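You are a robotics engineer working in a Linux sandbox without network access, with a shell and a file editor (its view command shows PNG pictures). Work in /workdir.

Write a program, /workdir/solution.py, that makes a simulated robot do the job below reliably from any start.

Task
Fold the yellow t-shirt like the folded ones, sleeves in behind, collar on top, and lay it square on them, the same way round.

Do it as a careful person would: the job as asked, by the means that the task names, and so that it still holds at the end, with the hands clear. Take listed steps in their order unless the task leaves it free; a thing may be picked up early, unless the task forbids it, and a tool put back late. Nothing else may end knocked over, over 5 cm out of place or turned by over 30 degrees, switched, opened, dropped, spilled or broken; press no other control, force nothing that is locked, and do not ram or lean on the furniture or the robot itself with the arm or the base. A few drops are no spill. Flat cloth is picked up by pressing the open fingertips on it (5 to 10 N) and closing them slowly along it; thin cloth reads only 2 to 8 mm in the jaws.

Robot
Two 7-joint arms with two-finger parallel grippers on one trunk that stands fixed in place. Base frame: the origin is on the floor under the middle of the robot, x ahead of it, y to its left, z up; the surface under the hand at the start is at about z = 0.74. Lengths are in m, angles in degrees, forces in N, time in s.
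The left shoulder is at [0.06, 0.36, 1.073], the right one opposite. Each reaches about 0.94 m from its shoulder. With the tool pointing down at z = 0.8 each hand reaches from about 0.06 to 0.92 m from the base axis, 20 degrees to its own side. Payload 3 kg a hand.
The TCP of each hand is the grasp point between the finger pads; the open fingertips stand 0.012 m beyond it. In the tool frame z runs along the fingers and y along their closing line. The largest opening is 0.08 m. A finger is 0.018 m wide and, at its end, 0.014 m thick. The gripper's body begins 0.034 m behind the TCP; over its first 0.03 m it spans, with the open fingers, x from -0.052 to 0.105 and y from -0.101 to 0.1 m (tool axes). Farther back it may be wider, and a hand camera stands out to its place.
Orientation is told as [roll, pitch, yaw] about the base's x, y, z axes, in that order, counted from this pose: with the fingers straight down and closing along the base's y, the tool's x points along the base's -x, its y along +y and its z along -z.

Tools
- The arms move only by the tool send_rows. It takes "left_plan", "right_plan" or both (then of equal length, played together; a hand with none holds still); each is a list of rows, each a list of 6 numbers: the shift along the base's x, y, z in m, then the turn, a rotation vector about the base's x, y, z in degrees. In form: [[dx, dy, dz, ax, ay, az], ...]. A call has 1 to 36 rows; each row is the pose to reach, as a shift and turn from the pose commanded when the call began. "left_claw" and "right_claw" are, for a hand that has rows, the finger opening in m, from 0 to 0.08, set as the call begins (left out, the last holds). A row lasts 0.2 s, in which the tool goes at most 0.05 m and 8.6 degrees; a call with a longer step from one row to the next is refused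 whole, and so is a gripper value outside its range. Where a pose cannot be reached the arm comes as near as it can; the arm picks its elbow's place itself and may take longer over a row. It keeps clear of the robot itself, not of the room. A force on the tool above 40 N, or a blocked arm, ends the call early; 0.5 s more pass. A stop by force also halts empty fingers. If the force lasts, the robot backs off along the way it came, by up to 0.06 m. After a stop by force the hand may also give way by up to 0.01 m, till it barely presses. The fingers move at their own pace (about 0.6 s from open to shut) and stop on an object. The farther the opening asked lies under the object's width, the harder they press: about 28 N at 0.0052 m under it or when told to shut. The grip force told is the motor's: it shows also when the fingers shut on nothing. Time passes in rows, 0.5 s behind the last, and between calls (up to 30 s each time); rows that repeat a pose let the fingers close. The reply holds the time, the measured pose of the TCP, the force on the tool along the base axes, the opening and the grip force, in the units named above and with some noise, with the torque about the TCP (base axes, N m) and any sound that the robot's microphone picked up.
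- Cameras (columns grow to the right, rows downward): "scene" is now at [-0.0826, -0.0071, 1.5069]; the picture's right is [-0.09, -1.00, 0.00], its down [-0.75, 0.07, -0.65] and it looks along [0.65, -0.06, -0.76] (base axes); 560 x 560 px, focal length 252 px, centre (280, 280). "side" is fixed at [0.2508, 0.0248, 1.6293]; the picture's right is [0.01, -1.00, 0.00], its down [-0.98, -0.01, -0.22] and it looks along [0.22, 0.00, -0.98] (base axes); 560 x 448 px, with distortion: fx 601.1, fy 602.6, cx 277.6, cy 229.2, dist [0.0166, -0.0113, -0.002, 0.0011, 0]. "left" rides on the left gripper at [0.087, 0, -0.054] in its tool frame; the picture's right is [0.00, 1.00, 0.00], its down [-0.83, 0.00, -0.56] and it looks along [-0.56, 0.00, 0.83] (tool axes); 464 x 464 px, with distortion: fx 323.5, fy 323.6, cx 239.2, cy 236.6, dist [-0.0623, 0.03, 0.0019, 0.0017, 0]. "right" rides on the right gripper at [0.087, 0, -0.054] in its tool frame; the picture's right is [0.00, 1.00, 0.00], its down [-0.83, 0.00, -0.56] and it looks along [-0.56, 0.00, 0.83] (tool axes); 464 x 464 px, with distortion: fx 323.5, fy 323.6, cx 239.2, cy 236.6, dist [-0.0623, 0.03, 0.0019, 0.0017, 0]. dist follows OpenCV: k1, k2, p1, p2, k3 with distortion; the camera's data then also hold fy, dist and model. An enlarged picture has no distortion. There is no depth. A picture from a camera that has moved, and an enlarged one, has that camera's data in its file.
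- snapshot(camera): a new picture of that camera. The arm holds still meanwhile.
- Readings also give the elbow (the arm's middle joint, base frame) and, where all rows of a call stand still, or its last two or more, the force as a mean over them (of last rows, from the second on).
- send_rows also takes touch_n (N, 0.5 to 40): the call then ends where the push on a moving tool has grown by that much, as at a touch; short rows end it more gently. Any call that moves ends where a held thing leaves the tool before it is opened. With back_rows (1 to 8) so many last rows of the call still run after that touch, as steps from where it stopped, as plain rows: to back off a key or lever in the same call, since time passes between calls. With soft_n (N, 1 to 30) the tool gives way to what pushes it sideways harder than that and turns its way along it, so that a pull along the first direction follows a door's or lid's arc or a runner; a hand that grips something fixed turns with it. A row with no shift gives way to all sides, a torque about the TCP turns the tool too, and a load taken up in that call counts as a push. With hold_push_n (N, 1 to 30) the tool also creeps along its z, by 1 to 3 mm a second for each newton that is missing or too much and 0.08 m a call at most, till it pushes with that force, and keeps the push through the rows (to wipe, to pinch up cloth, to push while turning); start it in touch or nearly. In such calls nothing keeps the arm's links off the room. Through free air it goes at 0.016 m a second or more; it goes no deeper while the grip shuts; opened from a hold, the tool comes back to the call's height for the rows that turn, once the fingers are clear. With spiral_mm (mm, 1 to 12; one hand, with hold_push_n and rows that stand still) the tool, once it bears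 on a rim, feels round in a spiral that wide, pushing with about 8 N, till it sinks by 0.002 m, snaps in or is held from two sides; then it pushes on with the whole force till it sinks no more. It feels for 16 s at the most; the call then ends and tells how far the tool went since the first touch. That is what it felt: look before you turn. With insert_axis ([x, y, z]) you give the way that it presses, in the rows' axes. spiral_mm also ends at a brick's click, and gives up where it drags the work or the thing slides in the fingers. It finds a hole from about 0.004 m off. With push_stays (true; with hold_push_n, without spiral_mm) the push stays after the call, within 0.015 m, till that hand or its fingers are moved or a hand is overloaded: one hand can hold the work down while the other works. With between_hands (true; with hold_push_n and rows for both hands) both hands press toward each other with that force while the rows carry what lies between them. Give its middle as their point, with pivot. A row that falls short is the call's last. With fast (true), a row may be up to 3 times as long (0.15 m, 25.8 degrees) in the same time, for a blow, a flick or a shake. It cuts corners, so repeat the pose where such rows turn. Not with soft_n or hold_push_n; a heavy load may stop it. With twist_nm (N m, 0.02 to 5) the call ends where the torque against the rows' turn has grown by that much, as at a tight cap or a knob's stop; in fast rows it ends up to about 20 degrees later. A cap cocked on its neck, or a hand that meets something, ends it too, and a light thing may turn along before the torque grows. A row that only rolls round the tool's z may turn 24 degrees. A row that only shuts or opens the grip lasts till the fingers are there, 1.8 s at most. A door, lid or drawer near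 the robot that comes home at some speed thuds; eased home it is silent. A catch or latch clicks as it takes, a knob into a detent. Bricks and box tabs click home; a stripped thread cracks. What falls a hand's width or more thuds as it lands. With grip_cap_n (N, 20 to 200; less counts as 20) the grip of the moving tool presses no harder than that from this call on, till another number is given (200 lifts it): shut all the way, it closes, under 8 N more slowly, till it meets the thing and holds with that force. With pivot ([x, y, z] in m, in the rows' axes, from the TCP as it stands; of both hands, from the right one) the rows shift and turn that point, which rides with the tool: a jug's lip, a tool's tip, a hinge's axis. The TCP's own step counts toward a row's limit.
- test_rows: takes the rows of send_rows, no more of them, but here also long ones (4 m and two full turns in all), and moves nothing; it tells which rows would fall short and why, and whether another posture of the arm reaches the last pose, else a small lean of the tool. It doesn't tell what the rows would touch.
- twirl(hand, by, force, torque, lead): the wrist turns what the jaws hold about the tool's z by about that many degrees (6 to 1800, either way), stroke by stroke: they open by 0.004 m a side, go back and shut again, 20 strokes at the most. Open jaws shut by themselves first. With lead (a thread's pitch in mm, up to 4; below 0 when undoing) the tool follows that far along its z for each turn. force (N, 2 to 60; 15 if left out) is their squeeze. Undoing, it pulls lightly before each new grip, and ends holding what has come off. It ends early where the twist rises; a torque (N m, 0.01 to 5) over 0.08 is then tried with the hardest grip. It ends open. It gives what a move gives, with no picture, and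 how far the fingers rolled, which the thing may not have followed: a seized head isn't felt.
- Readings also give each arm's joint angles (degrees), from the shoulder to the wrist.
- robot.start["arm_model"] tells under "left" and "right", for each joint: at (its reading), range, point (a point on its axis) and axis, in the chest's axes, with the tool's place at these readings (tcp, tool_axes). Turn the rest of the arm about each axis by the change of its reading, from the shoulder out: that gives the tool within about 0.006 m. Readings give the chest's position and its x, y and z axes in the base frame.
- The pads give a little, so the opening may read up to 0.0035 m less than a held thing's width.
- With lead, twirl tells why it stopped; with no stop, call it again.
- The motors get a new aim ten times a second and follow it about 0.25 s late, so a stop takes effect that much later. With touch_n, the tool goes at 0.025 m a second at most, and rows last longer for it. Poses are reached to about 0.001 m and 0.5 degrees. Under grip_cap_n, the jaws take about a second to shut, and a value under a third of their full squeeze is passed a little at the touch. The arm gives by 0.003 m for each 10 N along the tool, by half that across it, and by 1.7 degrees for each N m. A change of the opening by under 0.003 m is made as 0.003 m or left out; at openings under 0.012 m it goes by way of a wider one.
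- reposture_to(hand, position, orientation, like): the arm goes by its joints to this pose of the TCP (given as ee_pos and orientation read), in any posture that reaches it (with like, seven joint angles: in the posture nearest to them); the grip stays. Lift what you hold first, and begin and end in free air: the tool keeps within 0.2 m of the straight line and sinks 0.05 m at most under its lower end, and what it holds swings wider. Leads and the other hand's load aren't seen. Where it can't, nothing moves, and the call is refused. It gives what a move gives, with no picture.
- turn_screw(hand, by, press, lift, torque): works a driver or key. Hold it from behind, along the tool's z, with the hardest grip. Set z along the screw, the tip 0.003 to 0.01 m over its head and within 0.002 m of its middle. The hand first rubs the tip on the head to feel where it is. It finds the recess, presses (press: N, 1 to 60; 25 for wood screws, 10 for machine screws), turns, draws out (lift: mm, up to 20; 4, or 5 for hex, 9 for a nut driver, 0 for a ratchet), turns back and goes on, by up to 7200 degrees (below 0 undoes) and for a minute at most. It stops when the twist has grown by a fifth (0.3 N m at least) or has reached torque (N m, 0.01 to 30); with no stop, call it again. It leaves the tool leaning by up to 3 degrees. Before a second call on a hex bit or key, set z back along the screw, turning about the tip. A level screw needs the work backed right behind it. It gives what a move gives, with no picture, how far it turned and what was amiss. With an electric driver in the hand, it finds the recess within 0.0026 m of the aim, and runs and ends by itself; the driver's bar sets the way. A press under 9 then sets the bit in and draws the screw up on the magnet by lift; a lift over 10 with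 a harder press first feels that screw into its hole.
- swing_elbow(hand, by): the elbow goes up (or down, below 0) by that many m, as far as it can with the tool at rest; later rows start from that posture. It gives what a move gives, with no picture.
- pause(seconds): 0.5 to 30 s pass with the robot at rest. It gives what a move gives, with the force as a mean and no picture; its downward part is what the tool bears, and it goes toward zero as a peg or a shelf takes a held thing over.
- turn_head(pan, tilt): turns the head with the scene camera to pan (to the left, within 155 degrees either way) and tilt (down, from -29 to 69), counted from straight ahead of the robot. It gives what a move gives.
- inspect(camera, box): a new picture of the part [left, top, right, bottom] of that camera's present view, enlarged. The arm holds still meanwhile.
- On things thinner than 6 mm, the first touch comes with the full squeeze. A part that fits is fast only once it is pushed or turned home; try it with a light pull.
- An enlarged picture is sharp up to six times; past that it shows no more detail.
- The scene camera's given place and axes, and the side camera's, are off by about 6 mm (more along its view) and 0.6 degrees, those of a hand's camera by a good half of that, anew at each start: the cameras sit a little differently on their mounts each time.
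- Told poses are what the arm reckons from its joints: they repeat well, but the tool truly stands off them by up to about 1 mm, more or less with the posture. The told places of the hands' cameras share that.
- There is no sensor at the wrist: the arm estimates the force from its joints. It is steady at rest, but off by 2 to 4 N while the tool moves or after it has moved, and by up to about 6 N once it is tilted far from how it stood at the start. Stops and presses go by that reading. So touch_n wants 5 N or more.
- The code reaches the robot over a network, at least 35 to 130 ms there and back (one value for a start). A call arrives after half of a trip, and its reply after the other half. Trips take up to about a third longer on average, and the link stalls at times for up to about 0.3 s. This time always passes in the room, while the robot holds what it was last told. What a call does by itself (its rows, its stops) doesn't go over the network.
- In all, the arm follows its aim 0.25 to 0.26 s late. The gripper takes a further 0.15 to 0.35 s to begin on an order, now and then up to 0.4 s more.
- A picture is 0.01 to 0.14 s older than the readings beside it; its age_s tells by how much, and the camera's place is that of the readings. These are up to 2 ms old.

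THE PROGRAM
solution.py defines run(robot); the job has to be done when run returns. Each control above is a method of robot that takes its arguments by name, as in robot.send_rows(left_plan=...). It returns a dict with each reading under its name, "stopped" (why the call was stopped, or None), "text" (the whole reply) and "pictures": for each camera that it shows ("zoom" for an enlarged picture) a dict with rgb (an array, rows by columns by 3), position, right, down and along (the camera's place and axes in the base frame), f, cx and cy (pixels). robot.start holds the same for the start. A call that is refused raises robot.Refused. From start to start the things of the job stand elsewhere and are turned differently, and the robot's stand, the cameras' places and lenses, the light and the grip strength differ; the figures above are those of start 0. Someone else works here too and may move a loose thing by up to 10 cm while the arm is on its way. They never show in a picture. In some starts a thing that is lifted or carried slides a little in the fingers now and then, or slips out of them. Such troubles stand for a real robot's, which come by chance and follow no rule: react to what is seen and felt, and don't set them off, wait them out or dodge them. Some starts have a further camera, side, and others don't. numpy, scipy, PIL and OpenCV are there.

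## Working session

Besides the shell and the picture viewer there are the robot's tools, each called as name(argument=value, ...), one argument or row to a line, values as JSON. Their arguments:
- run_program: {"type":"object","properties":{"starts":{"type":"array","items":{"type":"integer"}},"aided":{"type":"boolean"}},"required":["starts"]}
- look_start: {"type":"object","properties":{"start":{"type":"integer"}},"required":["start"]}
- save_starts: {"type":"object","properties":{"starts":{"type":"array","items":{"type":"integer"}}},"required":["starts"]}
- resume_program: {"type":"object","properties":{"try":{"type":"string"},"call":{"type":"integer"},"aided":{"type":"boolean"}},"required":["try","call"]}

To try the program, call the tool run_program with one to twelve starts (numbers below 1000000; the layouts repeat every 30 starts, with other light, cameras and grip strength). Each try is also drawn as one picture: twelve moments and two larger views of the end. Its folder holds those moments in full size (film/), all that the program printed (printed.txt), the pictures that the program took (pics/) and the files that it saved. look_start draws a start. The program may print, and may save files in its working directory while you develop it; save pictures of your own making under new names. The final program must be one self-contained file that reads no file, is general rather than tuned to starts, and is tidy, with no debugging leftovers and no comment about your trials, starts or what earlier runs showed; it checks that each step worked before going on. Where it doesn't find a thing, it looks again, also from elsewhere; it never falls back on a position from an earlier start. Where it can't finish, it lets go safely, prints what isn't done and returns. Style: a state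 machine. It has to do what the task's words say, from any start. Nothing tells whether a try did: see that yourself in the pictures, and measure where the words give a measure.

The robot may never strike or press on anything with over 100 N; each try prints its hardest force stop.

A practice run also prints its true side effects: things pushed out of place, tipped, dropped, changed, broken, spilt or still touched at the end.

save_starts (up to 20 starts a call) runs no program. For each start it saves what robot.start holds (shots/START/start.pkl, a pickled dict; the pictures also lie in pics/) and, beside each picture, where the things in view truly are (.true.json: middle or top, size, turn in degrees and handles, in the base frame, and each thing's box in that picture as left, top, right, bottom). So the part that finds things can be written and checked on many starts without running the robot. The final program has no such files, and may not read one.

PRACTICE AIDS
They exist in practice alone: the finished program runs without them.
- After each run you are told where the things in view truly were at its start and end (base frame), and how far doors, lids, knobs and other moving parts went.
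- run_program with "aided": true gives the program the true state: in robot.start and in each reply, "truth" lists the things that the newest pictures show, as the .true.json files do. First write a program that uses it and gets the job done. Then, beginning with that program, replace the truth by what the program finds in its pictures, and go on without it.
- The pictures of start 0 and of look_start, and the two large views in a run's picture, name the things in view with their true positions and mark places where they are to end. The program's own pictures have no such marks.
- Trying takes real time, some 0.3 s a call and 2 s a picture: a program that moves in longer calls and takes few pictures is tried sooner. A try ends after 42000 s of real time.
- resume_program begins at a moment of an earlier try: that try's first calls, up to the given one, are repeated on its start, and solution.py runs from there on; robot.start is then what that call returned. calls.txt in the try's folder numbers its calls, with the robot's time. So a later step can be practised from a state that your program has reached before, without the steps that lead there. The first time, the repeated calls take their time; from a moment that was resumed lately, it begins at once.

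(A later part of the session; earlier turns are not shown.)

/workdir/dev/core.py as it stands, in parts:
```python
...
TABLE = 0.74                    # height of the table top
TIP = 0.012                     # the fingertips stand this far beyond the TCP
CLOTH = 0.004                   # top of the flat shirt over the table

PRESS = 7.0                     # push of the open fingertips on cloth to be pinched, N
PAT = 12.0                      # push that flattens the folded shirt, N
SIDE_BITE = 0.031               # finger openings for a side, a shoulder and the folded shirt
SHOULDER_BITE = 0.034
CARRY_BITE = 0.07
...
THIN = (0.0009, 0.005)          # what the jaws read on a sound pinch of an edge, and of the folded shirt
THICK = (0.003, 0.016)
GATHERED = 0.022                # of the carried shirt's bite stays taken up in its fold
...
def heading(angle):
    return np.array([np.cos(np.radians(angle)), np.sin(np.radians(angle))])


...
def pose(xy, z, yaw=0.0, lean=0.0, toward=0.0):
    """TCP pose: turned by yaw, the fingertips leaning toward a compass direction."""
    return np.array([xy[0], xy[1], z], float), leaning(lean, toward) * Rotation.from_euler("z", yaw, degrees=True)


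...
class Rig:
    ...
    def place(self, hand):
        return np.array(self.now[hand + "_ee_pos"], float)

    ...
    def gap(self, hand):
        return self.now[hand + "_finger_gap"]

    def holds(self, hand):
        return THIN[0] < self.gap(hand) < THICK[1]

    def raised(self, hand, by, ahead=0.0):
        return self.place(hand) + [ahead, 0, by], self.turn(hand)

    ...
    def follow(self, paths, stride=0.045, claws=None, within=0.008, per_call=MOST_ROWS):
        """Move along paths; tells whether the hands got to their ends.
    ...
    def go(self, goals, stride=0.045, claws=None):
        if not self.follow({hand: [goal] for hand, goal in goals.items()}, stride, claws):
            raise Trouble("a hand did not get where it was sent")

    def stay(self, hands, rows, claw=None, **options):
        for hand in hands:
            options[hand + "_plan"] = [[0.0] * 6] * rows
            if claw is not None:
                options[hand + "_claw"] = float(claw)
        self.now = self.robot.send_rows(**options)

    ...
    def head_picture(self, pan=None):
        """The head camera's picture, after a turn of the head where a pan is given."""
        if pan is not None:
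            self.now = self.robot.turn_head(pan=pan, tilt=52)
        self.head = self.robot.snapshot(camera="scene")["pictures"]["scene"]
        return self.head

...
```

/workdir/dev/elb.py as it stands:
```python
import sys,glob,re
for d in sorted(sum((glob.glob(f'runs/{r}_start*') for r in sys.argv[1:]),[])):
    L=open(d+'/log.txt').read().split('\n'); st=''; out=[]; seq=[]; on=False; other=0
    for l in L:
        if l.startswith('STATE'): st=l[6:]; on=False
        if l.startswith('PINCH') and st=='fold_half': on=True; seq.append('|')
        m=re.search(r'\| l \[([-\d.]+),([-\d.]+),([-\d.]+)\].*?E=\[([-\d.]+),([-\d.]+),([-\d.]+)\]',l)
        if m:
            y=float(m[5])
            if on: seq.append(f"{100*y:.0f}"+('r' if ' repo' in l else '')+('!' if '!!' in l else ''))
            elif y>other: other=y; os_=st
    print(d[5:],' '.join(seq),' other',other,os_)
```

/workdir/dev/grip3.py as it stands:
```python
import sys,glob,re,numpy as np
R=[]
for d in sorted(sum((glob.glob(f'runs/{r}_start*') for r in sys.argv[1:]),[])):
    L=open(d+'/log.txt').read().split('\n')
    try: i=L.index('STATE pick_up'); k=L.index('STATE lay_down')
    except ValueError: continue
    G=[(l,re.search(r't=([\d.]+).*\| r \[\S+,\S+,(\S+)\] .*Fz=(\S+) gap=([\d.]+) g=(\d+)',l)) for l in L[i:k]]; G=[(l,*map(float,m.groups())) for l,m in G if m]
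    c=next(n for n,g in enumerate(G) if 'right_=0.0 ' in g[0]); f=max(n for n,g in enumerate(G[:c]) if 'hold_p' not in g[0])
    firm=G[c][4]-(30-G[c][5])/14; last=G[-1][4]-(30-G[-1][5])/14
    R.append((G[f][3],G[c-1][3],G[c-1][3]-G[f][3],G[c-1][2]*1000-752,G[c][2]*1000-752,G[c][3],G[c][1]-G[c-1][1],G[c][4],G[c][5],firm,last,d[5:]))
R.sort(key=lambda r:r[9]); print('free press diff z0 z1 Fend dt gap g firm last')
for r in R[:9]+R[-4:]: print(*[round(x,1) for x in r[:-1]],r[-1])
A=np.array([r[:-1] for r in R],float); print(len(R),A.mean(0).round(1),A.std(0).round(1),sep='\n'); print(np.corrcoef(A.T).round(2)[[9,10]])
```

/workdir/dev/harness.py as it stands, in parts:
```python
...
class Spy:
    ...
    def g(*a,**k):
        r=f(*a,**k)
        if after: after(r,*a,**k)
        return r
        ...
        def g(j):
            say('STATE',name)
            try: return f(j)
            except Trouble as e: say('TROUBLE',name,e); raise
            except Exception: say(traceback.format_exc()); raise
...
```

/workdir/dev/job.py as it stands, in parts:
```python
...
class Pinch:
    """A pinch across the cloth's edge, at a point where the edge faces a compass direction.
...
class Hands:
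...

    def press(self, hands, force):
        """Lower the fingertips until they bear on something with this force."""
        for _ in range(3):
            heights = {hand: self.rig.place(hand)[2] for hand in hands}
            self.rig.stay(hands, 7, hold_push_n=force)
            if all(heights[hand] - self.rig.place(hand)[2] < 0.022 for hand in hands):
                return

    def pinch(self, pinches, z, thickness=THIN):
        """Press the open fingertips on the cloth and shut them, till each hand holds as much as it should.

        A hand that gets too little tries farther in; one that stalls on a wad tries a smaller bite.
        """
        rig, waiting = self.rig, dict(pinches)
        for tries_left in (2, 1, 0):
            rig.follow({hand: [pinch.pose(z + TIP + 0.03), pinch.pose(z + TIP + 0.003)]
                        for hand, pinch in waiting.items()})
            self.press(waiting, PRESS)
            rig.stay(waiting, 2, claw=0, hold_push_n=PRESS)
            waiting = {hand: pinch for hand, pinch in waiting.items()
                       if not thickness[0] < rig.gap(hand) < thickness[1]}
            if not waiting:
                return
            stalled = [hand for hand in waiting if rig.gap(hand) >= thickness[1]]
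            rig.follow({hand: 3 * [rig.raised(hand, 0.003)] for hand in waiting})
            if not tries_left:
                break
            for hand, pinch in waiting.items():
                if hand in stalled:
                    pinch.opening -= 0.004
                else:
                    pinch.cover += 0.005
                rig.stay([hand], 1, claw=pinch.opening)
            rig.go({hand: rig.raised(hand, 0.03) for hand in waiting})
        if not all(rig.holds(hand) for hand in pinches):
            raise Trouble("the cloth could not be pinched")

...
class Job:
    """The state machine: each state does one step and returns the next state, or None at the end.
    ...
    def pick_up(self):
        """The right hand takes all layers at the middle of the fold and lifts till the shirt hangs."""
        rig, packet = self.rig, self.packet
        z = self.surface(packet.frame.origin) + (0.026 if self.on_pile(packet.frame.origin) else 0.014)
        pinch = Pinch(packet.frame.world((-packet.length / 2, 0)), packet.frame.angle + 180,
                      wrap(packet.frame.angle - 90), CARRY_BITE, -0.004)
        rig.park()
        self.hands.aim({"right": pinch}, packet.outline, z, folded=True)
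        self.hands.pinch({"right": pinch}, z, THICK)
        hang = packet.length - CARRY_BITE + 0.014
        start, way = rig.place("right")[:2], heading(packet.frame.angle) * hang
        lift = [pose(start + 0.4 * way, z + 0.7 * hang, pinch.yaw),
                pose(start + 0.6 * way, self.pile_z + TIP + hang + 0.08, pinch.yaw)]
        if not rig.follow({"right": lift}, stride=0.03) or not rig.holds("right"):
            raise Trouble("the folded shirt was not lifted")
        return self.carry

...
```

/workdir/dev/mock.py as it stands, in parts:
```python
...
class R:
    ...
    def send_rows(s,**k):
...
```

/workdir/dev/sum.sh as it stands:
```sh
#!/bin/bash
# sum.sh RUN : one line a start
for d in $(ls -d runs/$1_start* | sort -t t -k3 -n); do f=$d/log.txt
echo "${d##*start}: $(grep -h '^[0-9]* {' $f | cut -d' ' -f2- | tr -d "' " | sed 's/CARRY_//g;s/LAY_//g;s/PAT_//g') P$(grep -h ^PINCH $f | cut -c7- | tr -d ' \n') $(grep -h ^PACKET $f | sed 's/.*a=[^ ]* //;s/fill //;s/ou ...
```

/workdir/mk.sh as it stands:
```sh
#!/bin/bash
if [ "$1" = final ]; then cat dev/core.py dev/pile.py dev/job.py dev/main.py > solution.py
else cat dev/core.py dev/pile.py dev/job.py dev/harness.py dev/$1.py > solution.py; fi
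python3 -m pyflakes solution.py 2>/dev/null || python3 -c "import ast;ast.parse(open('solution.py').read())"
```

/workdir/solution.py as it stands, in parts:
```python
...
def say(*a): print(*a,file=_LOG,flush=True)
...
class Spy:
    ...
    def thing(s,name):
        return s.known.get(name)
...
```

```bash
cd /workdir; python3 dev/grip3.py 023 027 031 041 042; ls runs | tail -8; for r in 043 044 045; do for d in runs/${r}_*; do echo $d; cut -c1-200 $d/log.txt | head -12; cat $d/printed.txt; done; done
```

```text
free press diff z0 z1 Fend dt gap g firm last
3.0 3.8 0.8 11.0 6.0 6.1 5.9 5.3 5.0 3.5 3.1 042_start224
1.9 5.8 3.9 11.0 10.0 7.2 2.5 5.3 25.0 4.9 4.4 027_start143
-0.1 7.2 7.3 9.0 9.0 8.5 5.8 6.3 11.0 4.9 4.5 027_start144
-0.7 6.8 7.5 8.0 8.0 6.3 3.2 6.2 15.0 5.1 4.8 041_start200
1.3 4.5 3.2 10.0 9.0 6.6 3.3 6.5 11.0 5.1 4.8 027_start125
1.6 4.6 3.0 9.0 8.0 7.0 5.8 6.3 15.0 5.2 5.7 031_start175
1.8 5.9 4.1 11.0 11.0 6.8 4.0 6.4 20.0 5.7 4.5 031_start153
-2.7 7.9 10.6 7.0 8.0 7.2 3.0 6.6 18.0 5.7 5.3 023_start126
-0.2 5.8 6.0 6.0 7.0 6.1 2.6 6.1 25.0 5.7 6.2 042_start208
-0.1 5.6 5.7 6.0 6.0 8.1 3.1 8.4 34.0 8.7 5.9 031_start155
0.2 5.8 5.6 8.0 9.0 6.5 2.4 8.4 36.0 8.8 7.8 041_start199
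0.0 6.0 6.0 7.0 8.0 6.7 3.1 9.2 25.0 8.8 6.3 041_start209
1.1 5.2 4.1 11.0 10.0 7.2 3.5 9.6 32.0 9.7 6.4 027_start149
60
[ 0.6  5.6  5.1  8.9  8.6  7.   4.2  7.5 18.6  6.7  5.6]
[1.3 1.1 2.1 1.8 1.5 0.6 1.4 0.9 7.1 1.1 0.9]
[[-0.19 -0.    0.11 -0.25 -0.06  0.1  -0.23  0.88  0.53  1.    0.71]
 [-0.03  0.03  0.03 -0.34 -0.15 -0.07 -0.35  0.53  0.55  0.71  1.  ]]
042_start203
042_start204
042_start205
042_start208
042_start224
043_start224
044_start224
045_start224
runs/043_start224
{'bite': 0.07, 'cover': -0.004, 'press': 7, 'tilt': 0, 'cap': 30, 'turn': -200, 'again': 1, 'tcp': (0.432, -0.101), 'yaw': 87.5, 'length': 0.23}
#1 send t=150.9 w=8 right_=0.07 | r [0.433,-0.101,0.769] [0,0,88] Fz=3.1 gap=69.4 g=0 E=[0.24,-0.27,1.33] 
#2 send t=152.9 w=40 hold_p=7 | r [0.432,-0.102,0.764] [0,0,87] Fz=3.8 gap=69.4 g=0 E=[0.24,-0.27,1.33] 
#3 send t=158.7 w=127 hold_p=7 right_=0.0 | r [0.433,-0.101,0.758] [0,0,87] Fz=6.8 gap=5.0 g=4 E=[0.25,-0.26,1.32] 
#4 send t=159.9 w=146 grip_c=30 right_=0.0 | r [0.433,-0.101,0.758] [0,0,87] Fz=6.9 gap=5.0 g=4 E=[0.25,-0.26,1.32] 
#5 send t=161.1 w=166 | r [0.433,-0.101,0.759] [0,0,87] Fz=2.3 gap=5.0 g=4 E=[0.25,-0.26,1.32] 
#6 send t=162.5 w=189 grip_c=200 right_=0.07 | r [0.432,-0.101,0.759] [0,0,87] Fz=1.4 gap=70.3 g=0 E=[0.24,-0.26,1.32] 
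#7 send t=163.3 w=201 | r [0.432,-0.102,0.789] [0,0,87] Fz=0.7 gap=70.3 g=0 E=[0.23,-0.28,1.34] 
#8 send t=164.4 w=208 right_=0.07 | r [0.432,-0.1,0.769] [0,0,87] Fz=3.0 gap=70.3 g=0 E=[0.24,-0.27,1.33] 
#9 send t=166.4 w=228 hold_p=7 | r [0.432,-0.101,0.763] [0,0,87] Fz=3.3 gap=70.3 g=0 E=[0.24,-0.27,1.33] 
#10 send t=168.9 w=264 hold_p=7 right_=0.0 | r [0.432,-0.101,0.76] [0,0,87] Fz=4.9 gap=3.6 g=31 E=[0.24,-0.27,1.33] 
#11 send t=170.1 w=288 grip_c=30 right_=0.0 | r [0.432,-0.101,0.76] [0,0,87] Fz=4.9 gap=3.6 g=31 E=[0.24,-0.27,1.33] 
z 0.7636>0.7579 5.0/4 | 5.0/4 | z 0.7630>0.7605 3.6/31 | 3.6/31 | 3.6/31 [238 240 168 231 199] | 3.6/32 [243 245 176 235 202]
runs/044_start224
{'bite': 0.07, 'cover': -0.004, 'press': 7, 'tilt': 6, 'cap': 30, 'turn': -200, 'again': 0, 'tcp': (0.432, -0.101), 'yaw': 87.5, 'length': 0.23}
#1 send t=150.7 w=5 right_=0.07 | r [0.433,-0.101,0.769] [6,0,88] Fz=2.7 gap=69.4 g=0 E=[0.25,-0.28,1.33] 
#2 send t=152.7 w=27 hold_p=7 | r [0.432,-0.102,0.763] [6,0,88] Fz=3.6 gap=69.4 g=0 E=[0.25,-0.27,1.32] 
#3 send t=158.5 w=113 hold_p=7 right_=0.0 | r [0.432,-0.101,0.758] [6,0,88] Fz=6.9 gap=5.6 g=6 E=[0.25,-0.27,1.32] 
#4 send t=159.7 w=131 grip_c=30 right_=0.0 | r [0.432,-0.101,0.758] [6,0,88] Fz=6.9 gap=5.6 g=5 E=[0.25,-0.27,1.32] 
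#5 send t=162.7 w=171 | r [0.327,-0.097,1.036] [0,0,87] Fz=-1.1 gap=5.3 g=4 E=[-0.03,-0.38,1.39] 
#6 snapshot {'camera': 'scene'}
#7 send t=165.2 w=201 | r [0.5,-0.2,1.036] [0,0,88] Fz=1.2 gap=5.0 g=4 E=[0.08,-0.35,1.4] 
#8 send t=169.6 w=250 | r [0.5,-0.2,1.035] [0,0,-112] Fz=0.9 gap=5.0 g=4 E=[0.05,-0.27,1.39] 
#9 snapshot {'camera': 'scene'}
z 0.7628>0.7579 5.6/6 | 5.6/5 | 5.3/4 [234 242 172 229 205] | 5.0/4 [237 243 183 229 206]
runs/045_start224
{'bite': 0.07, 'cover': -0.004, 'press': 10, 'tilt': 0, 'cap': 30, 'turn': -200, 'again': 0, 'tcp': (0.432, -0.101), 'yaw': 87.5, 'length': 0.23, 'twice': 1}
#1 send t=150.9 w=7 right_=0.07 | r [0.433,-0.101,0.769] [0,0,88] Fz=3.1 gap=69.4 g=0 E=[0.24,-0.27,1.33] 
#2 send t=152.9 w=36 hold_p=10 | r [0.432,-0.101,0.76] [0,0,88] Fz=6.2 gap=69.4 g=0 E=[0.24,-0.27,1.32] 
#3 send t=154.9 w=69 hold_p=10 | r [0.433,-0.101,0.759] [1,0,88] Fz=9.9 gap=69.4 g=0 E=[0.25,-0.26,1.32] 
#4 send t=157.8 w=126 hold_p=10 right_=0.0 | r [0.432,-0.101,0.76] [0,0,87] Fz=10.9 gap=7.6 g=24 E=[0.24,-0.26,1.32] 
#5 send t=159.0 w=150 grip_c=30 right_=0.0 | r [0.432,-0.101,0.76] [0,0,87] Fz=10.9 gap=7.6 g=24 E=[0.24,-0.26,1.32] 
#6 send t=161.8 w=202 | r [0.327,-0.096,1.034] [0,0,88] Fz=0.1 gap=7.3 g=22 E=[-0.03,-0.38,1.39] 
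#7 snapshot {'camera': 'scene'}
#8 send t=163.7 w=239 | r [0.501,-0.2,1.035] [0,0,87] Fz=1.3 gap=7.3 g=22 E=[0.08,-0.35,1.4] 
#9 send t=167.3 w=381 | r [0.5,-0.2,1.034] [0,0,-113] Fz=1.2 gap=6.7 g=21 E=[0.05,-0.27,1.39] 
#10 snapshot {'camera': 'scene'}
z 0.7588>0.7601 7.6/24 | 7.6/24 | 7.3/22 [159 154 101  49 175] | 6.7/21 [162 157 106  59 176]
```

```bash
cd /workdir; cat > dev/grip4.py <<'E'
import sys,glob,re,numpy as np
R=[]
for d in sorted(sum((glob.glob(f'runs/{r}_start*') for r in sys.argv[1:]),[])):
    L=open(d+'/log.txt').read().split('\n')
    i=max(n for n,l in enumerate(L) if l=='STATE fold_half'); k=next(n for n in range(i,len(L)) if L[n].startswith('STATE check_half'))
    for h in 'lr':
        G=[(l,re.search(r't=([\d.]+).*\| '+h+r' \[\S+,\S+,(\S+)\] \S+ Fz=(\S+) gap=([\d.]+) g=(\d+)',l)) for l in L[i:k]]; G=[(l,*map(float,m.groups())) for l,m in G if m]
        w={'l':'left_c','r':'right_'}[h]
        try: c=max(n for n,g in enumerate(G) if w+'=0.0 ' in g[0])
        except ValueError: continue
        f=max(n for n,g in enumerate(G[:c]) if 'hold_p' not in g[0])
        try: e=next(n for n,g in enumerate(G) if n>c and w+'=0.024' in g[0])-1
        except StopIteration: e=len(G)-1
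        firm=G[c][4]-(30-G[c][5])/14; last=G[e][4]-(30-G[e][5])/14
        R.append((G[f][3],G[c-1][3],G[c-1][3]-G[f][3],G[c-1][2]*1000-752,G[c][2]*1000-752,G[c][3],G[c][1]-G[c-1][1],G[c][4],G[c][5],firm,last,d[5:]+h))
R.sort(key=lambda r:r[10]); print('free press diff z0 z1 Fend dt gap g firm last')
for r in R[:14]+R[-3:]: print(*[round(x,1) for x in r[:-1]],r[-1])
A=np.array([r[:-1] for r in R],float); print(len(R),A.mean(0).round(1),A.std(0).round(1),sep='\n'); print(np.corrcoef(A.T).round(2)[[9,10]])
E
python3 dev/grip4.py 023 027 031 041 042
```

```text
free press diff z0 z1 Fend dt gap g firm last
1.5 6.3 4.8 5.0 4.0 7.5 5.8 6.5 3.0 4.6 -1.1 023_start132r
-0.3 6.5 6.8 4.0 4.0 6.7 1.3 2.3 21.0 1.7 1.4 042_start185l
1.1 5.4 4.3 4.0 4.0 8.1 1.5 2.1 21.0 1.5 1.4 031_start179l
1.9 5.6 3.7 5.0 5.0 6.7 1.6 2.2 21.0 1.6 1.6 042_start184l
1.0 2.6 1.6 11.0 7.0 6.8 5.7 2.5 26.0 2.2 1.9 027_start141r
0.0 7.7 7.7 4.0 4.0 7.1 1.3 3.1 21.0 2.5 2.0 042_start185r
-0.7 6.5 7.2 4.0 4.0 8.0 1.8 2.3 26.0 2.0 2.0 041_start200r
-1.2 7.2 8.4 4.0 4.0 7.4 1.8 2.2 31.0 2.3 2.1 023_start131l
-1.5 8.0 9.5 4.0 4.0 6.6 1.5 2.4 26.0 2.1 2.1 041_start209r
0.3 6.7 6.4 4.0 4.0 7.5 1.6 2.0 32.0 2.1 2.1 031_start153l
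-0.1 6.4 6.5 4.0 4.0 7.1 1.5 2.1 31.0 2.2 2.2 023_start120r
1.4 4.9 3.5 5.0 4.0 6.8 1.7 2.2 31.0 2.3 2.2 027_start125r
0.5 5.8 5.3 4.0 4.0 6.9 1.7 2.2 30.0 2.2 2.2 041_start193r
0.5 5.9 5.4 5.0 4.0 6.8 1.4 2.0 34.0 2.3 2.3 023_start138l
0.2 6.6 6.4 4.0 4.0 7.5 1.5 3.1 45.0 4.2 4.0 031_start174l
0.6 6.0 5.4 5.0 4.0 7.1 1.9 3.2 44.0 4.2 4.0 041_start197l
1.8 2.6 0.8 6.0 4.0 6.7 5.7 6.5 6.0 4.8 4.1 027_start141l
120
[ 0.4  6.4  6.   4.5  4.3  6.9  1.7  2.8 32.6  3.   2.9]
[1.1 0.9 1.7 0.9 0.6 0.7 0.8 0.6 8.2 0.5 0.6]
[[ 0.08  0.07 -0.01 -0.03 -0.16 -0.02  0.25  0.48  0.4   1.    0.59]
 [-0.01  0.1   0.06 -0.12 -0.1  -0.08 -0.22 -0.11  0.65  0.59  1.  ]]
```

```bash
cd /workdir; cp dev/core.py dev/core_042.bak; cp dev/job.py dev/job_042.bak; cat dev/rv.sh
python3 - <<'E'
import re
p='dev/core.py'; s=open(p).read()
s=s.replace('''PRESS = 7.0                     # push of the open fingertips on cloth to be pinched, N
''','''PRESS = 7.0                     # push of the open fingertips on cloth to be pinched, N
FIRM_PRESS = 8.0                # the same over the free hand's reading, to reach all layers of the folded shirt
''')
s=s.replace('''    def holds(self, hand):
''','''    def push(self, hand):
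        return self.now[hand + "_wrist_force"][2]

    def holds(self, hand):
''')
open(p,'w').write(s)
p='dev/job.py'; s=open(p).read()
old=s[s.index('    def press(self, hands, force):'):s.index('            waiting = {hand: pinch for hand, pinch in waiting.items()\n')]
new='''    def press(self, hands, force, least=-np.inf):
        """Lower the fingertips with this force until they bear on something, and push with no less than least."""
        rig = self.rig
        for _ in range(3):
            heights = {hand: rig.place(hand)[2] for hand in hands}
            rig.stay(hands, 7, hold_push_n=force)
            if all(heights[hand] - rig.place(hand)[2] < 0.022 and rig.push(hand) > least for hand in hands):
                return

    def pinch(self, pinches, z, folded=False):
        """Press the open fingertips on the cloth and shut them, till each hand holds as much as it should.

        A hand that gets too little tries farther in; one that stalls on a wad tries a smaller bite.
        """
        rig, waiting, thickness = self.rig, dict(pinches), THICK if folded else THIN
        for tries_left in (2, 1, 0):
            rig.follow({hand: [pinch.pose(z + TIP + 0.03), pinch.pose(z + TIP + 0.003)]
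                        for hand, pinch in waiting.items()})
            force = FIRM_PRESS + float(np.clip(max(map(rig.push, waiting)), 0, 2)) if folded else PRESS
            self.press(waiting, force, force - 1.5 if folded else -np.inf)
            rig.stay(waiting, 2, claw=0, hold_push_n=force)
'''
s=s.replace(old,new).replace('self.hands.pinch({"right": pinch}, z, THICK)','self.hands.pinch({"right": pinch}, z, folded=True)')
open(p,'w').write(s)
E
./mk.sh e11; python3 dev/mock.py | tail -c 600
cat > dev/r11.py <<'E'
def experiment(spy):
    V=dict(bite=0.07,cover=-0.004,press=[7,10],turn=-200); V.update(@V@); say(V)
    j=Job(spy); rig=j.rig; H=j.hands; yaw=V['yaw']; out=yaw-90; z=TABLE+0.014; length=V['length']
    at=np.array(V['tcp'])+heading(out)*(0.035-0.004); p=Pinch(at,out,yaw,V['bite'],V['cover']); res=[]
    def head():
        rig.head_picture(); t=spy.thing('yellow'); d=rig.place('right')[2]-np.array(t['own_corners']+[t['neck']])[:,2]; res.append(f"{rig.gap('right')*1000:.1f}/{rig.now['right_grip_force']:.0f} {(d*1000).round().astype(int)}")
    for k,F in enumerate(V['press']):
        rig.follow({'right':[p.pose(z+TIP+0.03),p.pose(z+TIP+0.003)]},claws={'right':V['bite']})
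        H.press(['right'],F,F-1.5 if F>7 else -9)
        z0=rig.place('right')[2]
        rig.stay(['right'],2,claw=0,hold_push_n=F); res.append(f"z {z0:.4f}>{rig.place('right')[2]:.4f} {rig.gap('right')*1000:.1f}/{rig.now['right_grip_force']:.0f}")
        if k<len(V['press'])-1:
            rig.follow({'right':3*[rig.raised('right',0.003)]}); rig.stay(['right'],1,claw=V['bite']); rig.go({'right':rig.raised('right',0.03)}); p.cover+=V.get('more',0.005)
    hang=length-CARRY_BITE+0.014; start,way=rig.place('right')[:2],heading(out+180)*hang
    rig.follow({'right':[pose(start+0.4*way,z+0.7*hang,yaw),pose(start+0.6*way,0.772+TIP+hang+0.08,yaw)]},stride=0.03); head()
    rig.follow({'right':[pose((0.5,-0.2),rig.place('right')[2],yaw)]})
    rig.now=spy.send_rows(right_plan=[[0,0,0,0,0,V['turn']*(i+1)/9] for i in range(9)]+[[0,0,0,0,0,V['turn']]]*3); head()
    print(*res,sep=' | ')
E
dev/rv.sh r11 "dict(tcp=(0.432,-0.101),yaw=87.5,length=0.23,press=[7,10])"; tail -3 solution.py; grep -n "V.update" solution.py
```

```text
#!/bin/bash
# rv.sh TEMPLATE "dict(...)"
python3 - "$1" "$2" <<'P'
import sys
open('/workdir/dev/_r.py','w').write(open(f'/workdir/dev/{sys.argv[1]}.py').read().replace('@V@',sys.argv[2]))
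P
cd /workdir && ./mk.sh _r
 FIT [1, -1] 0.41 HALF 0.019 0.5 > find_packet PACKET d=[0. 0.] a=0.0 0.225x0.183 fill 0.99 out 0.001  top 0 > confirm_pile PILE True d=[ 0.46 -0.41] a=-18.0 0.226x0.184 fill 0.99 0.7720267194989932 [0.011 0.    0.    0.   ] > pick_up PINCH [8.0] > carry HEAD (array([0., 0.]), 0.0) > lay_down LAID d=[-0.  0.] a=-0.1 0.225x0.183 fill 0.99 out 0.001 off 0.001 bare 0 top 0 > smooth LAID d=[-0.  0.] a=0.1 0.225x0.183 fill 0.99 out 0.001 off 0.001 bare 0 top 0 > flatten > check_pile LAID d=[-0. -0.] a=0.1 0.225x0.184 fill 0.99 out 0.001 off 0.001 bare 0 top 0 146
The shirt lies folded on the pile.
    rig.follow({'right':[pose((0.5,-0.2),rig.place('right')[2],yaw)]})
    rig.now=spy.send_rows(right_plan=[[0,0,0,0,0,V['turn']*(i+1)/9] for i in range(9)]+[[0,0,0,0,0,V['turn']]]*3); head()
    print(*res,sep=' | ')
1213:    V=dict(bite=0.07,cover=-0.004,press=[7,10],turn=-200); V.update(dict(tcp=(0.432,-0.101),yaw=87.5,length=0.23,press=[7,10])); say(V)
```

resume_program(
  try="042_start224",
  call=100,
  aided=true,
)

```text
start 224: the program ran to its end; ended at 179 s after 15 calls; force stops 0; side effects: feast shirt is still touched; picture: runs/046_start224/film.png
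truly, at the start (base frame, m): yellow t-shirt middle [0.489, -0.097, 0.742], its own corners (two of the hem, then the upper outer ends) [[0.25, -0.252, 0.742], [0.266, 0.08, 0.742], [0.616, 0.149, 0.743], [0.592, -0.355, 0.743]], the middle of its top edge [0.692, -0.107, 0.742], 100% lying open; folded white t-shirt middle [0.441, -0.578, 0.771], turned -105.0 degrees; folded red t-shirt middle [0.451, -0.577, 0.75], turned -108.0 degrees
truly, at the end (base frame, m): yellow t-shirt middle [0.501, -0.199, 0.947], its own corners (two of the hem, then the upper outer ends) [[0.534, -0.187, 0.845], [0.497, -0.233, 0.854], [0.555, -0.193, 0.912], [0.49, -0.122, 0.944]], the middle of its top edge [0.519, -0.205, 0.841], 12% lying open
z 0.7638>0.7582 5.0/4 | z 0.7580>0.7576 4.8/30 | 4.8/31 [181 173 122  65 193] | 4.2/30 [189 181 123  91 194]
```

```bash
cd /workdir; python3 - <<'E'
import glob,re
B=[]
for d in sum((glob.glob(f'runs/{r}_start*') for r in '023 027 031 041 042'.split()),[]):
    for l in open(d+'/log.txt'):
        if 'hold_p' in l and re.search(r'(left_c|right_)=0.0 ',l):
            for m in re.finditer(r'gap=([\d.]+) g=(\d+)',l): g,f=map(float,m.groups()); B.append((round(g-(30-f)/14,1),g,f))
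B.sort(); print(len(B),B[:25])
p='dev/core.py'; s=open(p).read()
s=s.replace('THICK = (0.003, 0.016)','THICK = (0.0042, 0.016)')
s=s.replace('''    def push(self, hand):
''','''    def bulk(self, hand):
        """What the jaws would read on the cloth between them under a firm squeeze."""
        return self.gap(hand) - max(0.0, 30 - self.now[hand + "_grip_force"]) / PAD_STIFFNESS

    def push(self, hand):
''')
s=s.replace('''CLOTH = 0.004 ''','''PAD_STIFFNESS = 14000.0         # of the jaws on a pinch of cloth, N/m
CLOTH = 0.004 ''')
open(p,'w').write(s)
p='dev/job.py'; s=open(p).read()
s=s.replace('''                       if not thickness[0] < rig.gap(hand) < thickness[1]}''','''                       if rig.bulk(hand) <= thickness[0] or rig.gap(hand) >= thickness[1]}''')
open(p,'w').write(s)
E
./mk.sh e11; python3 dev/mock.py | tail -c 300; awk 'length>120' dev/core.py dev/job.py dev/pile.py
```

```text
448 [(-0.8, 0.0, 19.0), (-0.8, 0.0, 19.0), (-0.7, 0.0, 20.0), (-0.7, 0.0, 20.0), (-0.7, 0.0, 20.0), (-0.7, 0.0, 20.0), (1.4, 3.2, 5.0), (1.5, 2.1, 21.0), (1.6, 2.2, 21.0), (1.7, 2.3, 21.0), (1.7, 3.2, 9.0), (1.9, 2.2, 26.0), (1.9, 2.6, 20.0), (1.9, 3.3, 11.0), (1.9, 3.4, 9.0), (1.9, 3.5, 8.0), (1.9, 3.5, 8.0), (1.9, 3.8, 4.0), (2.0, 2.3, 26.0), (2.0, 2.4, 24.0), (2.0, 2.7, 20.0), (2.0, 3.4, 10.0), (2.0, 3.5, 9.0), (2.0, 3.6, 7.0), (2.0, 3.6, 8.0)]
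=[-0.  0.] a=-0.1 0.225x0.183 fill 0.99 out 0.001 off 0.001 bare 0 top 0 > smooth LAID d=[-0.  0.] a=0.1 0.225x0.183 fill 0.99 out 0.001 off 0.001 bare 0 top 0 > flatten > check_pile LAID d=[-0. -0.] a=0.1 0.225x0.184 fill 0.99 out 0.001 off 0.001 bare 0 top 0 146
The shirt lies folded on the pile.
```

run_program(
  starts=[186,187,190,195,196,198,202,254,230,210,211,212],
)

```text
start 186: the program ran to its end; ended at 239 s after 152 calls; force stops 0; side effects: none; picture: runs/047_start186/film.png
truly, at the start (base frame, m): yellow t-shirt middle [0.515, -0.051, 0.742], its own corners (two of the hem, then the upper outer ends) [[0.303, -0.242, 0.742], [0.267, 0.089, 0.742], [0.602, 0.212, 0.743], [0.657, -0.29, 0.743]], the middle of its top edge [0.717, -0.029, 0.742], 100% lying open; folded white t-shirt middle [0.462, -0.502, 0.771], turned -62.0 degrees; folded red t-shirt middle [0.468, -0.497, 0.75], turned -65.0 degrees
truly, at the end (base frame, m): yellow t-shirt middle [0.446, -0.513, 0.795], its own corners (two of the hem, then the upper outer ends) [[0.515, -0.459, 0.785], [0.514, -0.503, 0.791], [0.504, -0.56, 0.786], [0.409, -0.441, 0.783]], the middle of its top edge [0.547, -0.463, 0.783], 29% lying open; folded white t-shirt middle [0.462, -0.502, 0.771], turned -62.0 degrees; folded red t-shirt middle [0.468, -0.497, 0.75], turned -65.0 degrees
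The shirt lies folded on the pile.

start 187: the program ran to its end; ended at 232 s after 146 calls; force stops 0; side effects: none; picture: runs/047_start187/film.png
truly, at the start (base frame, m): yellow t-shirt middle [0.546, -0.055, 0.742], its own corners (two of the hem, then the upper outer ends) [[0.317, -0.225, 0.742], [0.312, 0.108, 0.742], [0.657, 0.199, 0.743], [0.664, -0.306, 0.743]], the middle of its top edge [0.749, -0.052, 0.742], 100% lying open; folded white t-shirt middle [0.418, -0.551, 0.771], turned -74.0 degrees; folded red t-shirt middle [0.427, -0.539, 0.75], turned -77.0 degrees
truly, at the end (base frame, m): yellow t-shirt middle [0.403, -0.551, 0.794], its own corners (two of the hem, then the upper outer ends) [[0.495, -0.522, 0.793], [0.5, -0.572, 0.793], [0.43, -0.491, 0.809], [0.363, -0.498, 0.791]], the middle of its top edge [0.508, -0.521, 0.785], 26% lying open; folded white t-shirt middle [0.418, -0.551, 0.771], turned -74.0 degrees; folded red t-shirt middle [0.427, -0.539, 0.75], turned -77.0 degrees
The shirt lies folded on the pile.

start 190: the program ran to its end; ended at 230 s after 148 calls; force stops 0; side effects: none; picture: runs/047_start190/film.png
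truly, at the start (base frame, m): yellow t-shirt middle [0.543, -0.038, 0.742], its own corners (two of the hem, then the upper outer ends) [[0.287, -0.163, 0.742], [0.343, 0.165, 0.742], [0.699, 0.191, 0.743], [0.613, -0.306, 0.743]], the middle of its top edge [0.743, -0.073, 0.742], 100% lying open; folded white t-shirt middle [0.457, -0.482, 0.771], turned -67.0 degrees; folded red t-shirt middle [0.465, -0.475, 0.75], turned -69.0 degrees
truly, at the end (base frame, m): yellow t-shirt middle [0.447, -0.481, 0.794], its own corners (two of the hem, then the upper outer ends) [[0.505, -0.401, 0.79], [0.535, -0.464, 0.789], [0.477, -0.418, 0.794], [0.39, -0.419, 0.783]], the middle of its top edge [0.547, -0.433, 0.783], 28% lying open; folded white t-shirt middle [0.458, -0.482, 0.771], turned -67.0 degrees; folded red t-shirt middle [0.465, -0.475, 0.75], turned -69.0 degrees
The shirt lies folded on the pile.

start 195: the program ran to its end; ended at 232 s after 150 calls; force stops 0; side effects: none; picture: runs/047_start195/film.png
truly, at the start (base frame, m): yellow t-shirt middle [0.531, -0.028, 0.742], its own corners (two of the hem, then the upper outer ends) [[0.294, -0.186, 0.742], [0.305, 0.146, 0.742], [0.655, 0.22, 0.743], [0.637, -0.284, 0.743]], the middle of its top edge [0.734, -0.035, 0.742], 100% lying open; folded white t-shirt middle [0.451, -0.521, 0.771], turned -73.0 degrees; folded red t-shirt middle [0.46, -0.509, 0.75], turned -76.0 degrees
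truly, at the end (base frame, m): yellow t-shirt middle [0.426, -0.525, 0.796], its own corners (two of the hem, then the upper outer ends) [[0.479, -0.47, 0.79], [0.484, -0.528, 0.785], [0.463, -0.48, 0.798], [0.387, -0.446, 0.786]], the middle of its top edge [0.527, -0.49, 0.785], 27% lying open; folded white t-shirt middle [0.451, -0.521, 0.771], turned -73.0 degrees; folded red t-shirt middle [0.46, -0.509, 0.75], turned -76.0 degrees
The shirt lies folded on the pile.

start 196: the program ran to its end; ended at 235 s after 145 calls; force stops 0; side effects: none; picture: runs/047_start196/film.png
truly, at the start (base frame, m): yellow t-shirt middle [0.528, -0.042, 0.742], its own corners (two of the hem, then the upper outer ends) [[0.332, -0.249, 0.742], [0.269, 0.078, 0.742], [0.593, 0.228, 0.742], [0.689, -0.268, 0.743]], the middle of its top edge [0.727, -0.003, 0.742], 100% lying open; folded white t-shirt middle [0.495, -0.558, 0.771], turned -81.0 degrees; folded red t-shirt middle [0.506, -0.546, 0.75], turned -83.0 degrees
truly, at the end (base frame, m): yellow t-shirt middle [0.482, -0.557, 0.795], its own corners (two of the hem, then the upper outer ends) [[0.574, -0.52, 0.788], [0.572, -0.561, 0.795], [0.509, -0.511, 0.811], [0.458, -0.482, 0.786]], the middle of its top edge [0.583, -0.547, 0.785], 25% lying open; folded white t-shirt middle [0.495, -0.558, 0.771], turned -81.0 degrees; folded red t-shirt middle [0.506, -0.546, 0.75], turned -83.0 degrees
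The shirt lies folded on the pile.

start 198: the program ran to its end; ended at 217 s after 145 calls; force stops 0; side effects: none; picture: runs/047_start198/film.png
truly, at the start (base frame, m): yellow t-shirt middle [0.562, 0.027, 0.742], its own corners (two of the hem, then the upper outer ends) [[0.32, -0.123, 0.742], [0.343, 0.209, 0.742], [0.694, 0.271, 0.743], [0.659, -0.233, 0.743]], the middle of its top edge [0.764, 0.013, 0.742], 100% lying open; folded white t-shirt middle [0.463, -0.47, 0.771], turned -74.0 degrees; folded red t-shirt middle [0.473, -0.458, 0.75], turned -77.0 degrees
truly, at the end (base frame, m): yellow t-shirt middle [0.446, -0.466, 0.794], its own corners (two of the hem, then the upper outer ends) [[0.532, -0.438, 0.797], [0.544, -0.469, 0.79], [0.469, -0.414, 0.805], [0.404, -0.398, 0.794]], the middle of its top edge [0.545, -0.436, 0.783], 26% lying open; folded white t-shirt middle [0.463, -0.47, 0.771], turned -74.0 degrees; folded red t-shirt middle [0.473, -0.458, 0.75], turned -77.0 degrees
The shirt lies folded on the pile.

start 202: the program ran to its end; ended at 218 s after 144 calls; force stops 0; side effects: none; picture: runs/047_start202/film.png
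truly, at the start (base frame, m): yellow t-shirt middle [0.539, 0.004, 0.742], its own corners (two of the hem, then the upper outer ends) [[0.284, -0.124, 0.742], [0.336, 0.205, 0.742], [0.692, 0.235, 0.743], [0.613, -0.263, 0.743]], the middle of its top edge [0.739, -0.028, 0.742], 100% lying open; folded white t-shirt middle [0.533, -0.457, 0.771], turned -80.0 degrees; folded red t-shirt middle [0.544, -0.445, 0.75], turned -82.0 degrees
truly, at the end (base frame, m): yellow t-shirt middle [0.523, -0.453, 0.793], its own corners (two of the hem, then the upper outer ends) [[0.61, -0.408, 0.789], [0.615, -0.464, 0.79], [0.554, -0.402, 0.806], [0.48, -0.397, 0.79]], the middle of its top edge [0.626, -0.427, 0.783], 27% lying open; folded white t-shirt middle [0.534, -0.457, 0.771], turned -80.0 degrees; folded red t-shirt middle [0.544, -0.445, 0.75], turned -82.0 degrees
The shirt lies folded on the pile.

start 254: the program ran to its end; ended at 251 s after 147 calls; force stops 0; side effects: none; picture: runs/047_start254/film.png
truly, at the start (base frame, m): yellow t-shirt middle [0.489, -0.097, 0.742], its own corners (two of the hem, then the upper outer ends) [[0.25, -0.252, 0.742], [0.266, 0.08, 0.742], [0.616, 0.149, 0.743], [0.592, -0.355, 0.743]], the middle of its top edge [0.692, -0.107, 0.742], 100% lying open; folded white t-shirt middle [0.441, -0.578, 0.771], turned -105.0 degrees; folded red t-shirt middle [0.451, -0.577, 0.75], turned -108.0 degrees
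truly, at the end (base frame, m): yellow t-shirt middle [0.434, -0.582, 0.794], its own corners (two of the hem, then the upper outer ends) [[0.54, -0.576, 0.789], [0.502, -0.636, 0.788], [0.481, -0.573, 0.804], [0.453, -0.505, 0.786]], the middle of its top edge [0.532, -0.616, 0.783], 27% lying open; folded white t-shirt middle [0.441, -0.578, 0.771], turned -105.0 degrees; folded red t-shirt middle [0.451, -0.577, 0.75], turned -108.0 degrees
The shirt lies folded on the pile.

start 230: the program ran to its end; ended at 256 s after 155 calls; force stops 0; side effects: none; picture: runs/047_start230/film.png
truly, at the start (base frame, m): yellow t-shirt middle [0.492, -0.007, 0.742], its own corners (two of the hem, then the upper outer ends) [[0.269, -0.185, 0.742], [0.252, 0.148, 0.742], [0.594, 0.251, 0.743], [0.62, -0.253, 0.743]], the middle of its top edge [0.695, 0.004, 0.742], 100% lying open; folded white t-shirt middle [0.528, -0.578, 0.771], turned -116.0 degrees; folded red t-shirt middle [0.537, -0.574, 0.75], turned -119.0 degrees
truly, at the end (base frame, m): yellow t-shirt middle [0.52, -0.575, 0.796], its own corners (two of the hem, then the upper outer ends) [[0.611, -0.609, 0.793], [0.587, -0.643, 0.792], [0.495, -0.628, 0.79], [0.541, -0.496, 0.783]], the middle of its top edge [0.608, -0.632, 0.788], 25% lying open; folded white t-shirt middle [0.528, -0.578, 0.771], turned -116.0 degrees; folded red t-shirt middle [0.537, -0.574, 0.75], turned -119.0 degrees
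The shirt lies folded on the pile.

start 210: the program ran to its end; ended at 229 s after 145 calls; force stops 0; side effects: none; picture: runs/047_start210/film.png
truly, at the start (base frame, m): yellow t-shirt middle [0.536, -0.012, 0.742], its own corners (two of the hem, then the upper outer ends) [[0.277, -0.13, 0.742], [0.341, 0.196, 0.742], [0.698, 0.213, 0.743], [0.6, -0.282, 0.743]], the middle of its top edge [0.735, -0.051, 0.742], 100% lying open; folded white t-shirt middle [0.462, -0.406, 0.771], turned -108.0 degrees; folded red t-shirt middle [0.471, -0.405, 0.75], turned -110.0 degrees
truly, at the end (base frame, m): yellow t-shirt middle [0.452, -0.397, 0.794], its own corners (two of the hem, then the upper outer ends) [[0.554, -0.381, 0.788], [0.533, -0.429, 0.799], [0.453, -0.46, 0.791], [0.456, -0.306, 0.778]], the middle of its top edge [0.551, -0.429, 0.789], 27% lying open; folded white t-shirt middle [0.462, -0.406, 0.771], turned -108.0 degrees; folded red t-shirt middle [0.471, -0.405, 0.75], turned -110.0 degrees
The shirt lies folded on the pile.

start 211: the program ran to its end; ended at 217 s after 145 calls; force stops 0; side effects: none; picture: runs/047_start211/film.png
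truly, at the start (base frame, m): yellow t-shirt middle [0.541, 0.019, 0.742], its own corners (two of the hem, then the upper outer ends) [[0.317, -0.157, 0.742], [0.302, 0.176, 0.742], [0.645, 0.277, 0.743], [0.667, -0.228, 0.743]], the middle of its top edge [0.744, 0.028, 0.742], 100% lying open; folded white t-shirt middle [0.465, -0.525, 0.771], turned -57.0 degrees; folded red t-shirt middle [0.47, -0.52, 0.75], turned -60.0 degrees
truly, at the end (base frame, m): yellow t-shirt middle [0.454, -0.53, 0.794], its own corners (two of the hem, then the upper outer ends) [[0.526, -0.463, 0.793], [0.541, -0.515, 0.79], [0.464, -0.482, 0.807], [0.395, -0.467, 0.79]], the middle of its top edge [0.541, -0.468, 0.786], 27% lying open; folded white t-shirt middle [0.465, -0.525, 0.771], turned -57.0 degrees; folded red t-shirt middle [0.47, -0.52, 0.75], turned -60.0 degrees
The shirt lies folded on the pile.

start 212: the program ran to its end; ended at 241 s after 156 calls; force stops 0; side effects: none; picture: runs/047_start212/film.png
truly, at the start (base frame, m): yellow t-shirt middle [0.563, -0.078, 0.742], its own corners (two of the hem, then the upper outer ends) [[0.335, -0.248, 0.742], [0.329, 0.084, 0.742], [0.674, 0.176, 0.743], [0.682, -0.328, 0.743]], the middle of its top edge [0.766, -0.074, 0.742], 100% lying open; folded white t-shirt middle [0.464, -0.439, 0.771], turned -81.0 degrees; folded red t-shirt middle [0.475, -0.427, 0.75], turned -83.0 degrees
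truly, at the end (base frame, m): yellow t-shirt middle [0.459, -0.437, 0.796], its own corners (two of the hem, then the upper outer ends) [[0.543, -0.401, 0.789], [0.548, -0.451, 0.797], [0.498, -0.498, 0.789], [0.415, -0.359, 0.782]], the middle of its top edge [0.567, -0.418, 0.794], 26% lying open; folded white t-shirt middle [0.464, -0.439, 0.771], turned -81.0 degrees; folded red t-shirt middle [0.475, -0.427, 0.75], turned -83.0 degrees
The shirt lies folded on the pile.
```

```bash
cd /workdir; dev/sum.sh 047; python3 dev/grip3.py 047; python3 dev/elb.py 047; grep -h '!!' runs/047_*/log.txt | cut -c1-250; python3 dev/shots.py 047 6 300 PACKET:0,LAID:0,LAID:-1
```

```text
186: P[3.1,3.4][3.8,3.4][3.4,3.1][8.6] 226x208 0.96 None => d=[-002 003] a=5.7 207x180 0.92 out 004 off 019 None => d=[-002 -001] a=4.6 206x189 0.95 out 002 off 019 None => d=[ 0. -002] a=3.9 213x196 0.96 out 003 off 015 None => d=[-004 -002] a=3.7 227x198 0.95 out 001 off 017 None 2short 
187: P[3.7,4.0][3.7,2.2][3.4,4.3][8.7] 218x180 0.98 None => d=[-001 002] a=-2.1 204x176 0.95 out 001 off 013 None => d=[-002 002] a=-2.5 203x184 0.97 out 004 off 015 None => d=[-002 002] a=-3.3 216x184 0.96 out 003 off 010 None 
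190: P[2.6,3.4][3.6,2.9][3.4,2.9][6.2] 229x189 0.98 None => d=[003 0. ] a=4.7 215x187 0.96 out 003 off 015 None => d=[003 005] a=4.7 218x198 0.94 out 002 off 021 None => d=[004 003] a=4.1 223x198 0.94 out 002 off 018 None 2short 
195: P[1.6,3.0][3.7,3.0][3.2,2.8][6.2] 237x200 0.97 None => d=[-006 001] a=-3.0 210x176 0.93 out 006 off 017 None => d=[-004 001] a=-1.9 215x184 0.94 out 006 off 011 None => d=[-004 001] a=1.0 221x189 0.94 out 003 off 007 None 
196: P[4.6,3.1][3.1,3.2][2.0,2.7][7.1] 218x194 0.98 None => d=[0. 0.] a=-0.3 207x171 0.96 out 002 off 009 None => d=[-001 003] a=1.1 205x186 0.95 out 002 off 011 None => d=[-001 001] a=1.2 210x186 0.96 out 004 off 009 None 2short 
198: P[2.7,3.1][3.4,3.1][2.7,2.7][6.8] 222x187 0.99 None => d=[-002 006] a=0.5 214x181 0.97 out 004 off 007 None => d=[-002 005] a=0.6 213x188 0.96 out 002 off 010 None => d=[-002 007] a=0.3 219x187 0.96 out 001 off 010 None 
202: P[3.0,2.9][3.6,3.5][2.7,2.2][8.5] 214x184 0.98 None => d=[001 002] a=0.9 203x181 0.97 out 001 off 012 None => d=[002 004] a=2.1 208x191 0.96 out 001 off 013 None => d=[0. 004] a=1.9 215x192 0.95 out 001 off 012 None 2short 
210: P[3.4,2.7][2.9,3.2][3.1,2.7][7.8] 218x193 0.98 None => d=[003 004] a=1.3 208x182 0.94 out 002 off 012 None => d=[-001 004] a=1.6 204x193 0.97 out 001 off 013 None => d=[-002 004] a=3.1 215x194 0.96 out 002 off 016 None 2short 
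211: P[3.1,3.1][3.6,3.4][2.9,2.6][8.6] 221x191 0.97 None => d=[ 001 -002] a=0.1 203x188 0.95 out 002 off 011 None => d=[ 001 -001] a=0.5 202x196 0.97 out 001 off 011 None => d=[-001 -003] a=-0.1 212x195 0.96 out 003 off 009 None 
212: P[2.4,3.5][3.8,3.2][3.2,2.8][8.0] 222x198 0.99 None => d=[006 008] a=4.5 205x170 0.94 out 002 off 022 None => d=[004 006] a=2.9 205x179 0.93 out 002 off 017 None => d=[006 002] a=1.3 205x185 0.92 out 002 off 016 None => d=[009 004] a=2.0 212x192 0.92 out 002 off 018 None 
230: P[3.9,3.4][3.1,3.4][2.8,2.8][8.7] 211x190 0.99 None => d=[ 002 -001] a=-4.7 206x171 0.94 out 002 off 017 None => d=[002 001] a=-4.5 204x174 0.94 out 002 off 018 None => d=[ 002 -002] a=-4.3 205x179 0.94 out 003 off 017 None => d=[ 003 -003] a=-4.3 210x180 0.95 out 003 off 016 None 
254: P[3.1,4.1][4.1,3.4][2.9,3.1][8.2] 218x192 0.97 None => d=[ 007 -008] a=-3.1 208x187 0.94 out 002 off 019 None => d=[ 006 -009] a=-3.1 208x202 0.94 out 003 off 025 None => d=[ 004 -008] a=-2.5 212x199 0.94 out 003 off 022 None 2short 
free press diff z0 z1 Fend dt gap g firm last
0.1 8.9 8.8 7.0 7.0 8.6 3.5 6.2 18.0 5.3 5.1 047_start190
-0.2 8.9 9.1 9.0 9.0 8.1 5.8 7.1 12.0 5.8 5.1 047_start196
2.2 9.7 7.5 8.0 8.0 9.7 5.8 6.8 22.0 6.2 5.9 047_start198
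0.8 8.0 7.2 7.0 7.0 8.9 5.8 8.2 10.0 6.8 5.5 047_start254
0.4 7.7 7.3 7.0 7.0 9.0 2.8 6.2 38.0 6.8 6.6 047_start195
0.7 8.5 7.8 4.0 4.0 8.5 5.8 8.6 10.0 7.2 6.3 047_start186
1.1 9.5 8.4 9.0 9.0 9.0 5.7 8.5 12.0 7.2 6.0 047_start202
0.7 7.5 6.8 6.0 6.0 8.7 3.6 8.0 19.0 7.2 5.5 047_start212
0.1 7.7 7.6 7.0 7.0 9.8 3.2 7.8 24.0 7.4 6.2 047_start210
0.1 7.7 7.6 7.0 7.0 9.8 3.2 7.8 24.0 7.4 6.2 047_start210
0.3 7.9 7.6 7.0 8.0 8.1 5.8 8.6 17.0 7.7 6.8 047_start211
2.4 10.3 7.9 6.0 6.0 12.4 3.7 8.7 24.0 8.3 5.5 047_start230
-2.1 7.0 9.1 8.0 8.0 8.5 3.4 8.7 31.0 8.8 7.6 047_start187
12
[ 0.5  8.5  7.9  7.1  7.2  9.1  4.6  7.8 19.8  7.1  6. ]
[1.1 1.  0.7 1.3 1.3 1.1 1.2 0.9 8.3 0.9 0.7]
[[-0.18 -0.26 -0.08 -0.2  -0.16  0.33 -0.23  0.8   0.33  1.    0.68]
 [-0.5  -0.56  0.02 -0.04  0.04 -0.22 -0.15  0.37  0.49  0.68  1.  ]]
047_start186 | 26 27 28 28 29 30 30 30 30 29 29 26 18 12 12 16 17 16 16 17 17 18 18 18 18 22 22 22 26 36r  other 0.36 find_shirt
047_start187 | 26 27 28 29 30 30 31 31 30 30 29 26 22 18 18 22 27 31 31 30 29 30 31 33 35 37 38 31 32 28 34 36r  other 0.36 find_shirt
047_start190 | 25 26 28 29 30 31 32 32 32 31 31 30 28 26 26 28 29 30 30 30 30 31 32 32 32 34 35 32 33 35r  other 0.36 find_shirt
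047_start195 | 27 28 29 30 31 31 32 31 31 30 30 29 26 24 24 25 28 31 30 30 30 31 32 34 34 35 36 37 35 34 36r  other 0.36 find_shirt
047_start196 | 29 29 30 30 31 31 31 30 30 30 28 26 22 20 20 19 16 15 16 16 16 16 17 17 17 20 20 20 25 36r  other 0.36 find_shirt
047_start198 | 29 30 31 32 33 34 34 33 33 32 32 32 32 32 32 32 31 30 30 30 30 30 30 31 31 32 34 34 34 35r  other 0.36 find_shirt
047_start202 | 27 28 30 31 32 32 33 32 32 31 31 31 31 31 31 31 29 29 29 29 29 29 29 30 30 32 32 32 33 36r  other 0.36 find_shirt
047_start210 | 27 28 30 31 32 33 33 33 32 32 31 32 32 31 31 31 30 30 30 30 30 30 30 30 31 32 33 33 33 35r  other 0.35 find_shirt
047_start211 | 30 31 32 32 33 33 33 32 32 31 30 29 27 25 25 27 29 32 31 31 31 32 32 34 34 35 36 37 35 34 35r  other 0.36 fold_side
047_start212 | 24 25 26 27 28 29 29 29 29 29 28 26 22 18 18 22 26 29 29 29 28 29 30 32 33 34 35 31 34 36r  other 0.36 find_shirt
047_start230 | 27 28 28 29 30 30 31 31 31 30 30 27 24 20 20 23 26 29 29 28 28 29 30 33 36 38 32 34 35 33 34 36r  other 0.36 find_shirt
047_start254 | 25 26 27 28 29 30 30 30 30 29 28 26 20 14 14 18 26 30 29 29 28 29 30 33 35 38 30 30 30 31 36r  other 0.36 find_shirt
```

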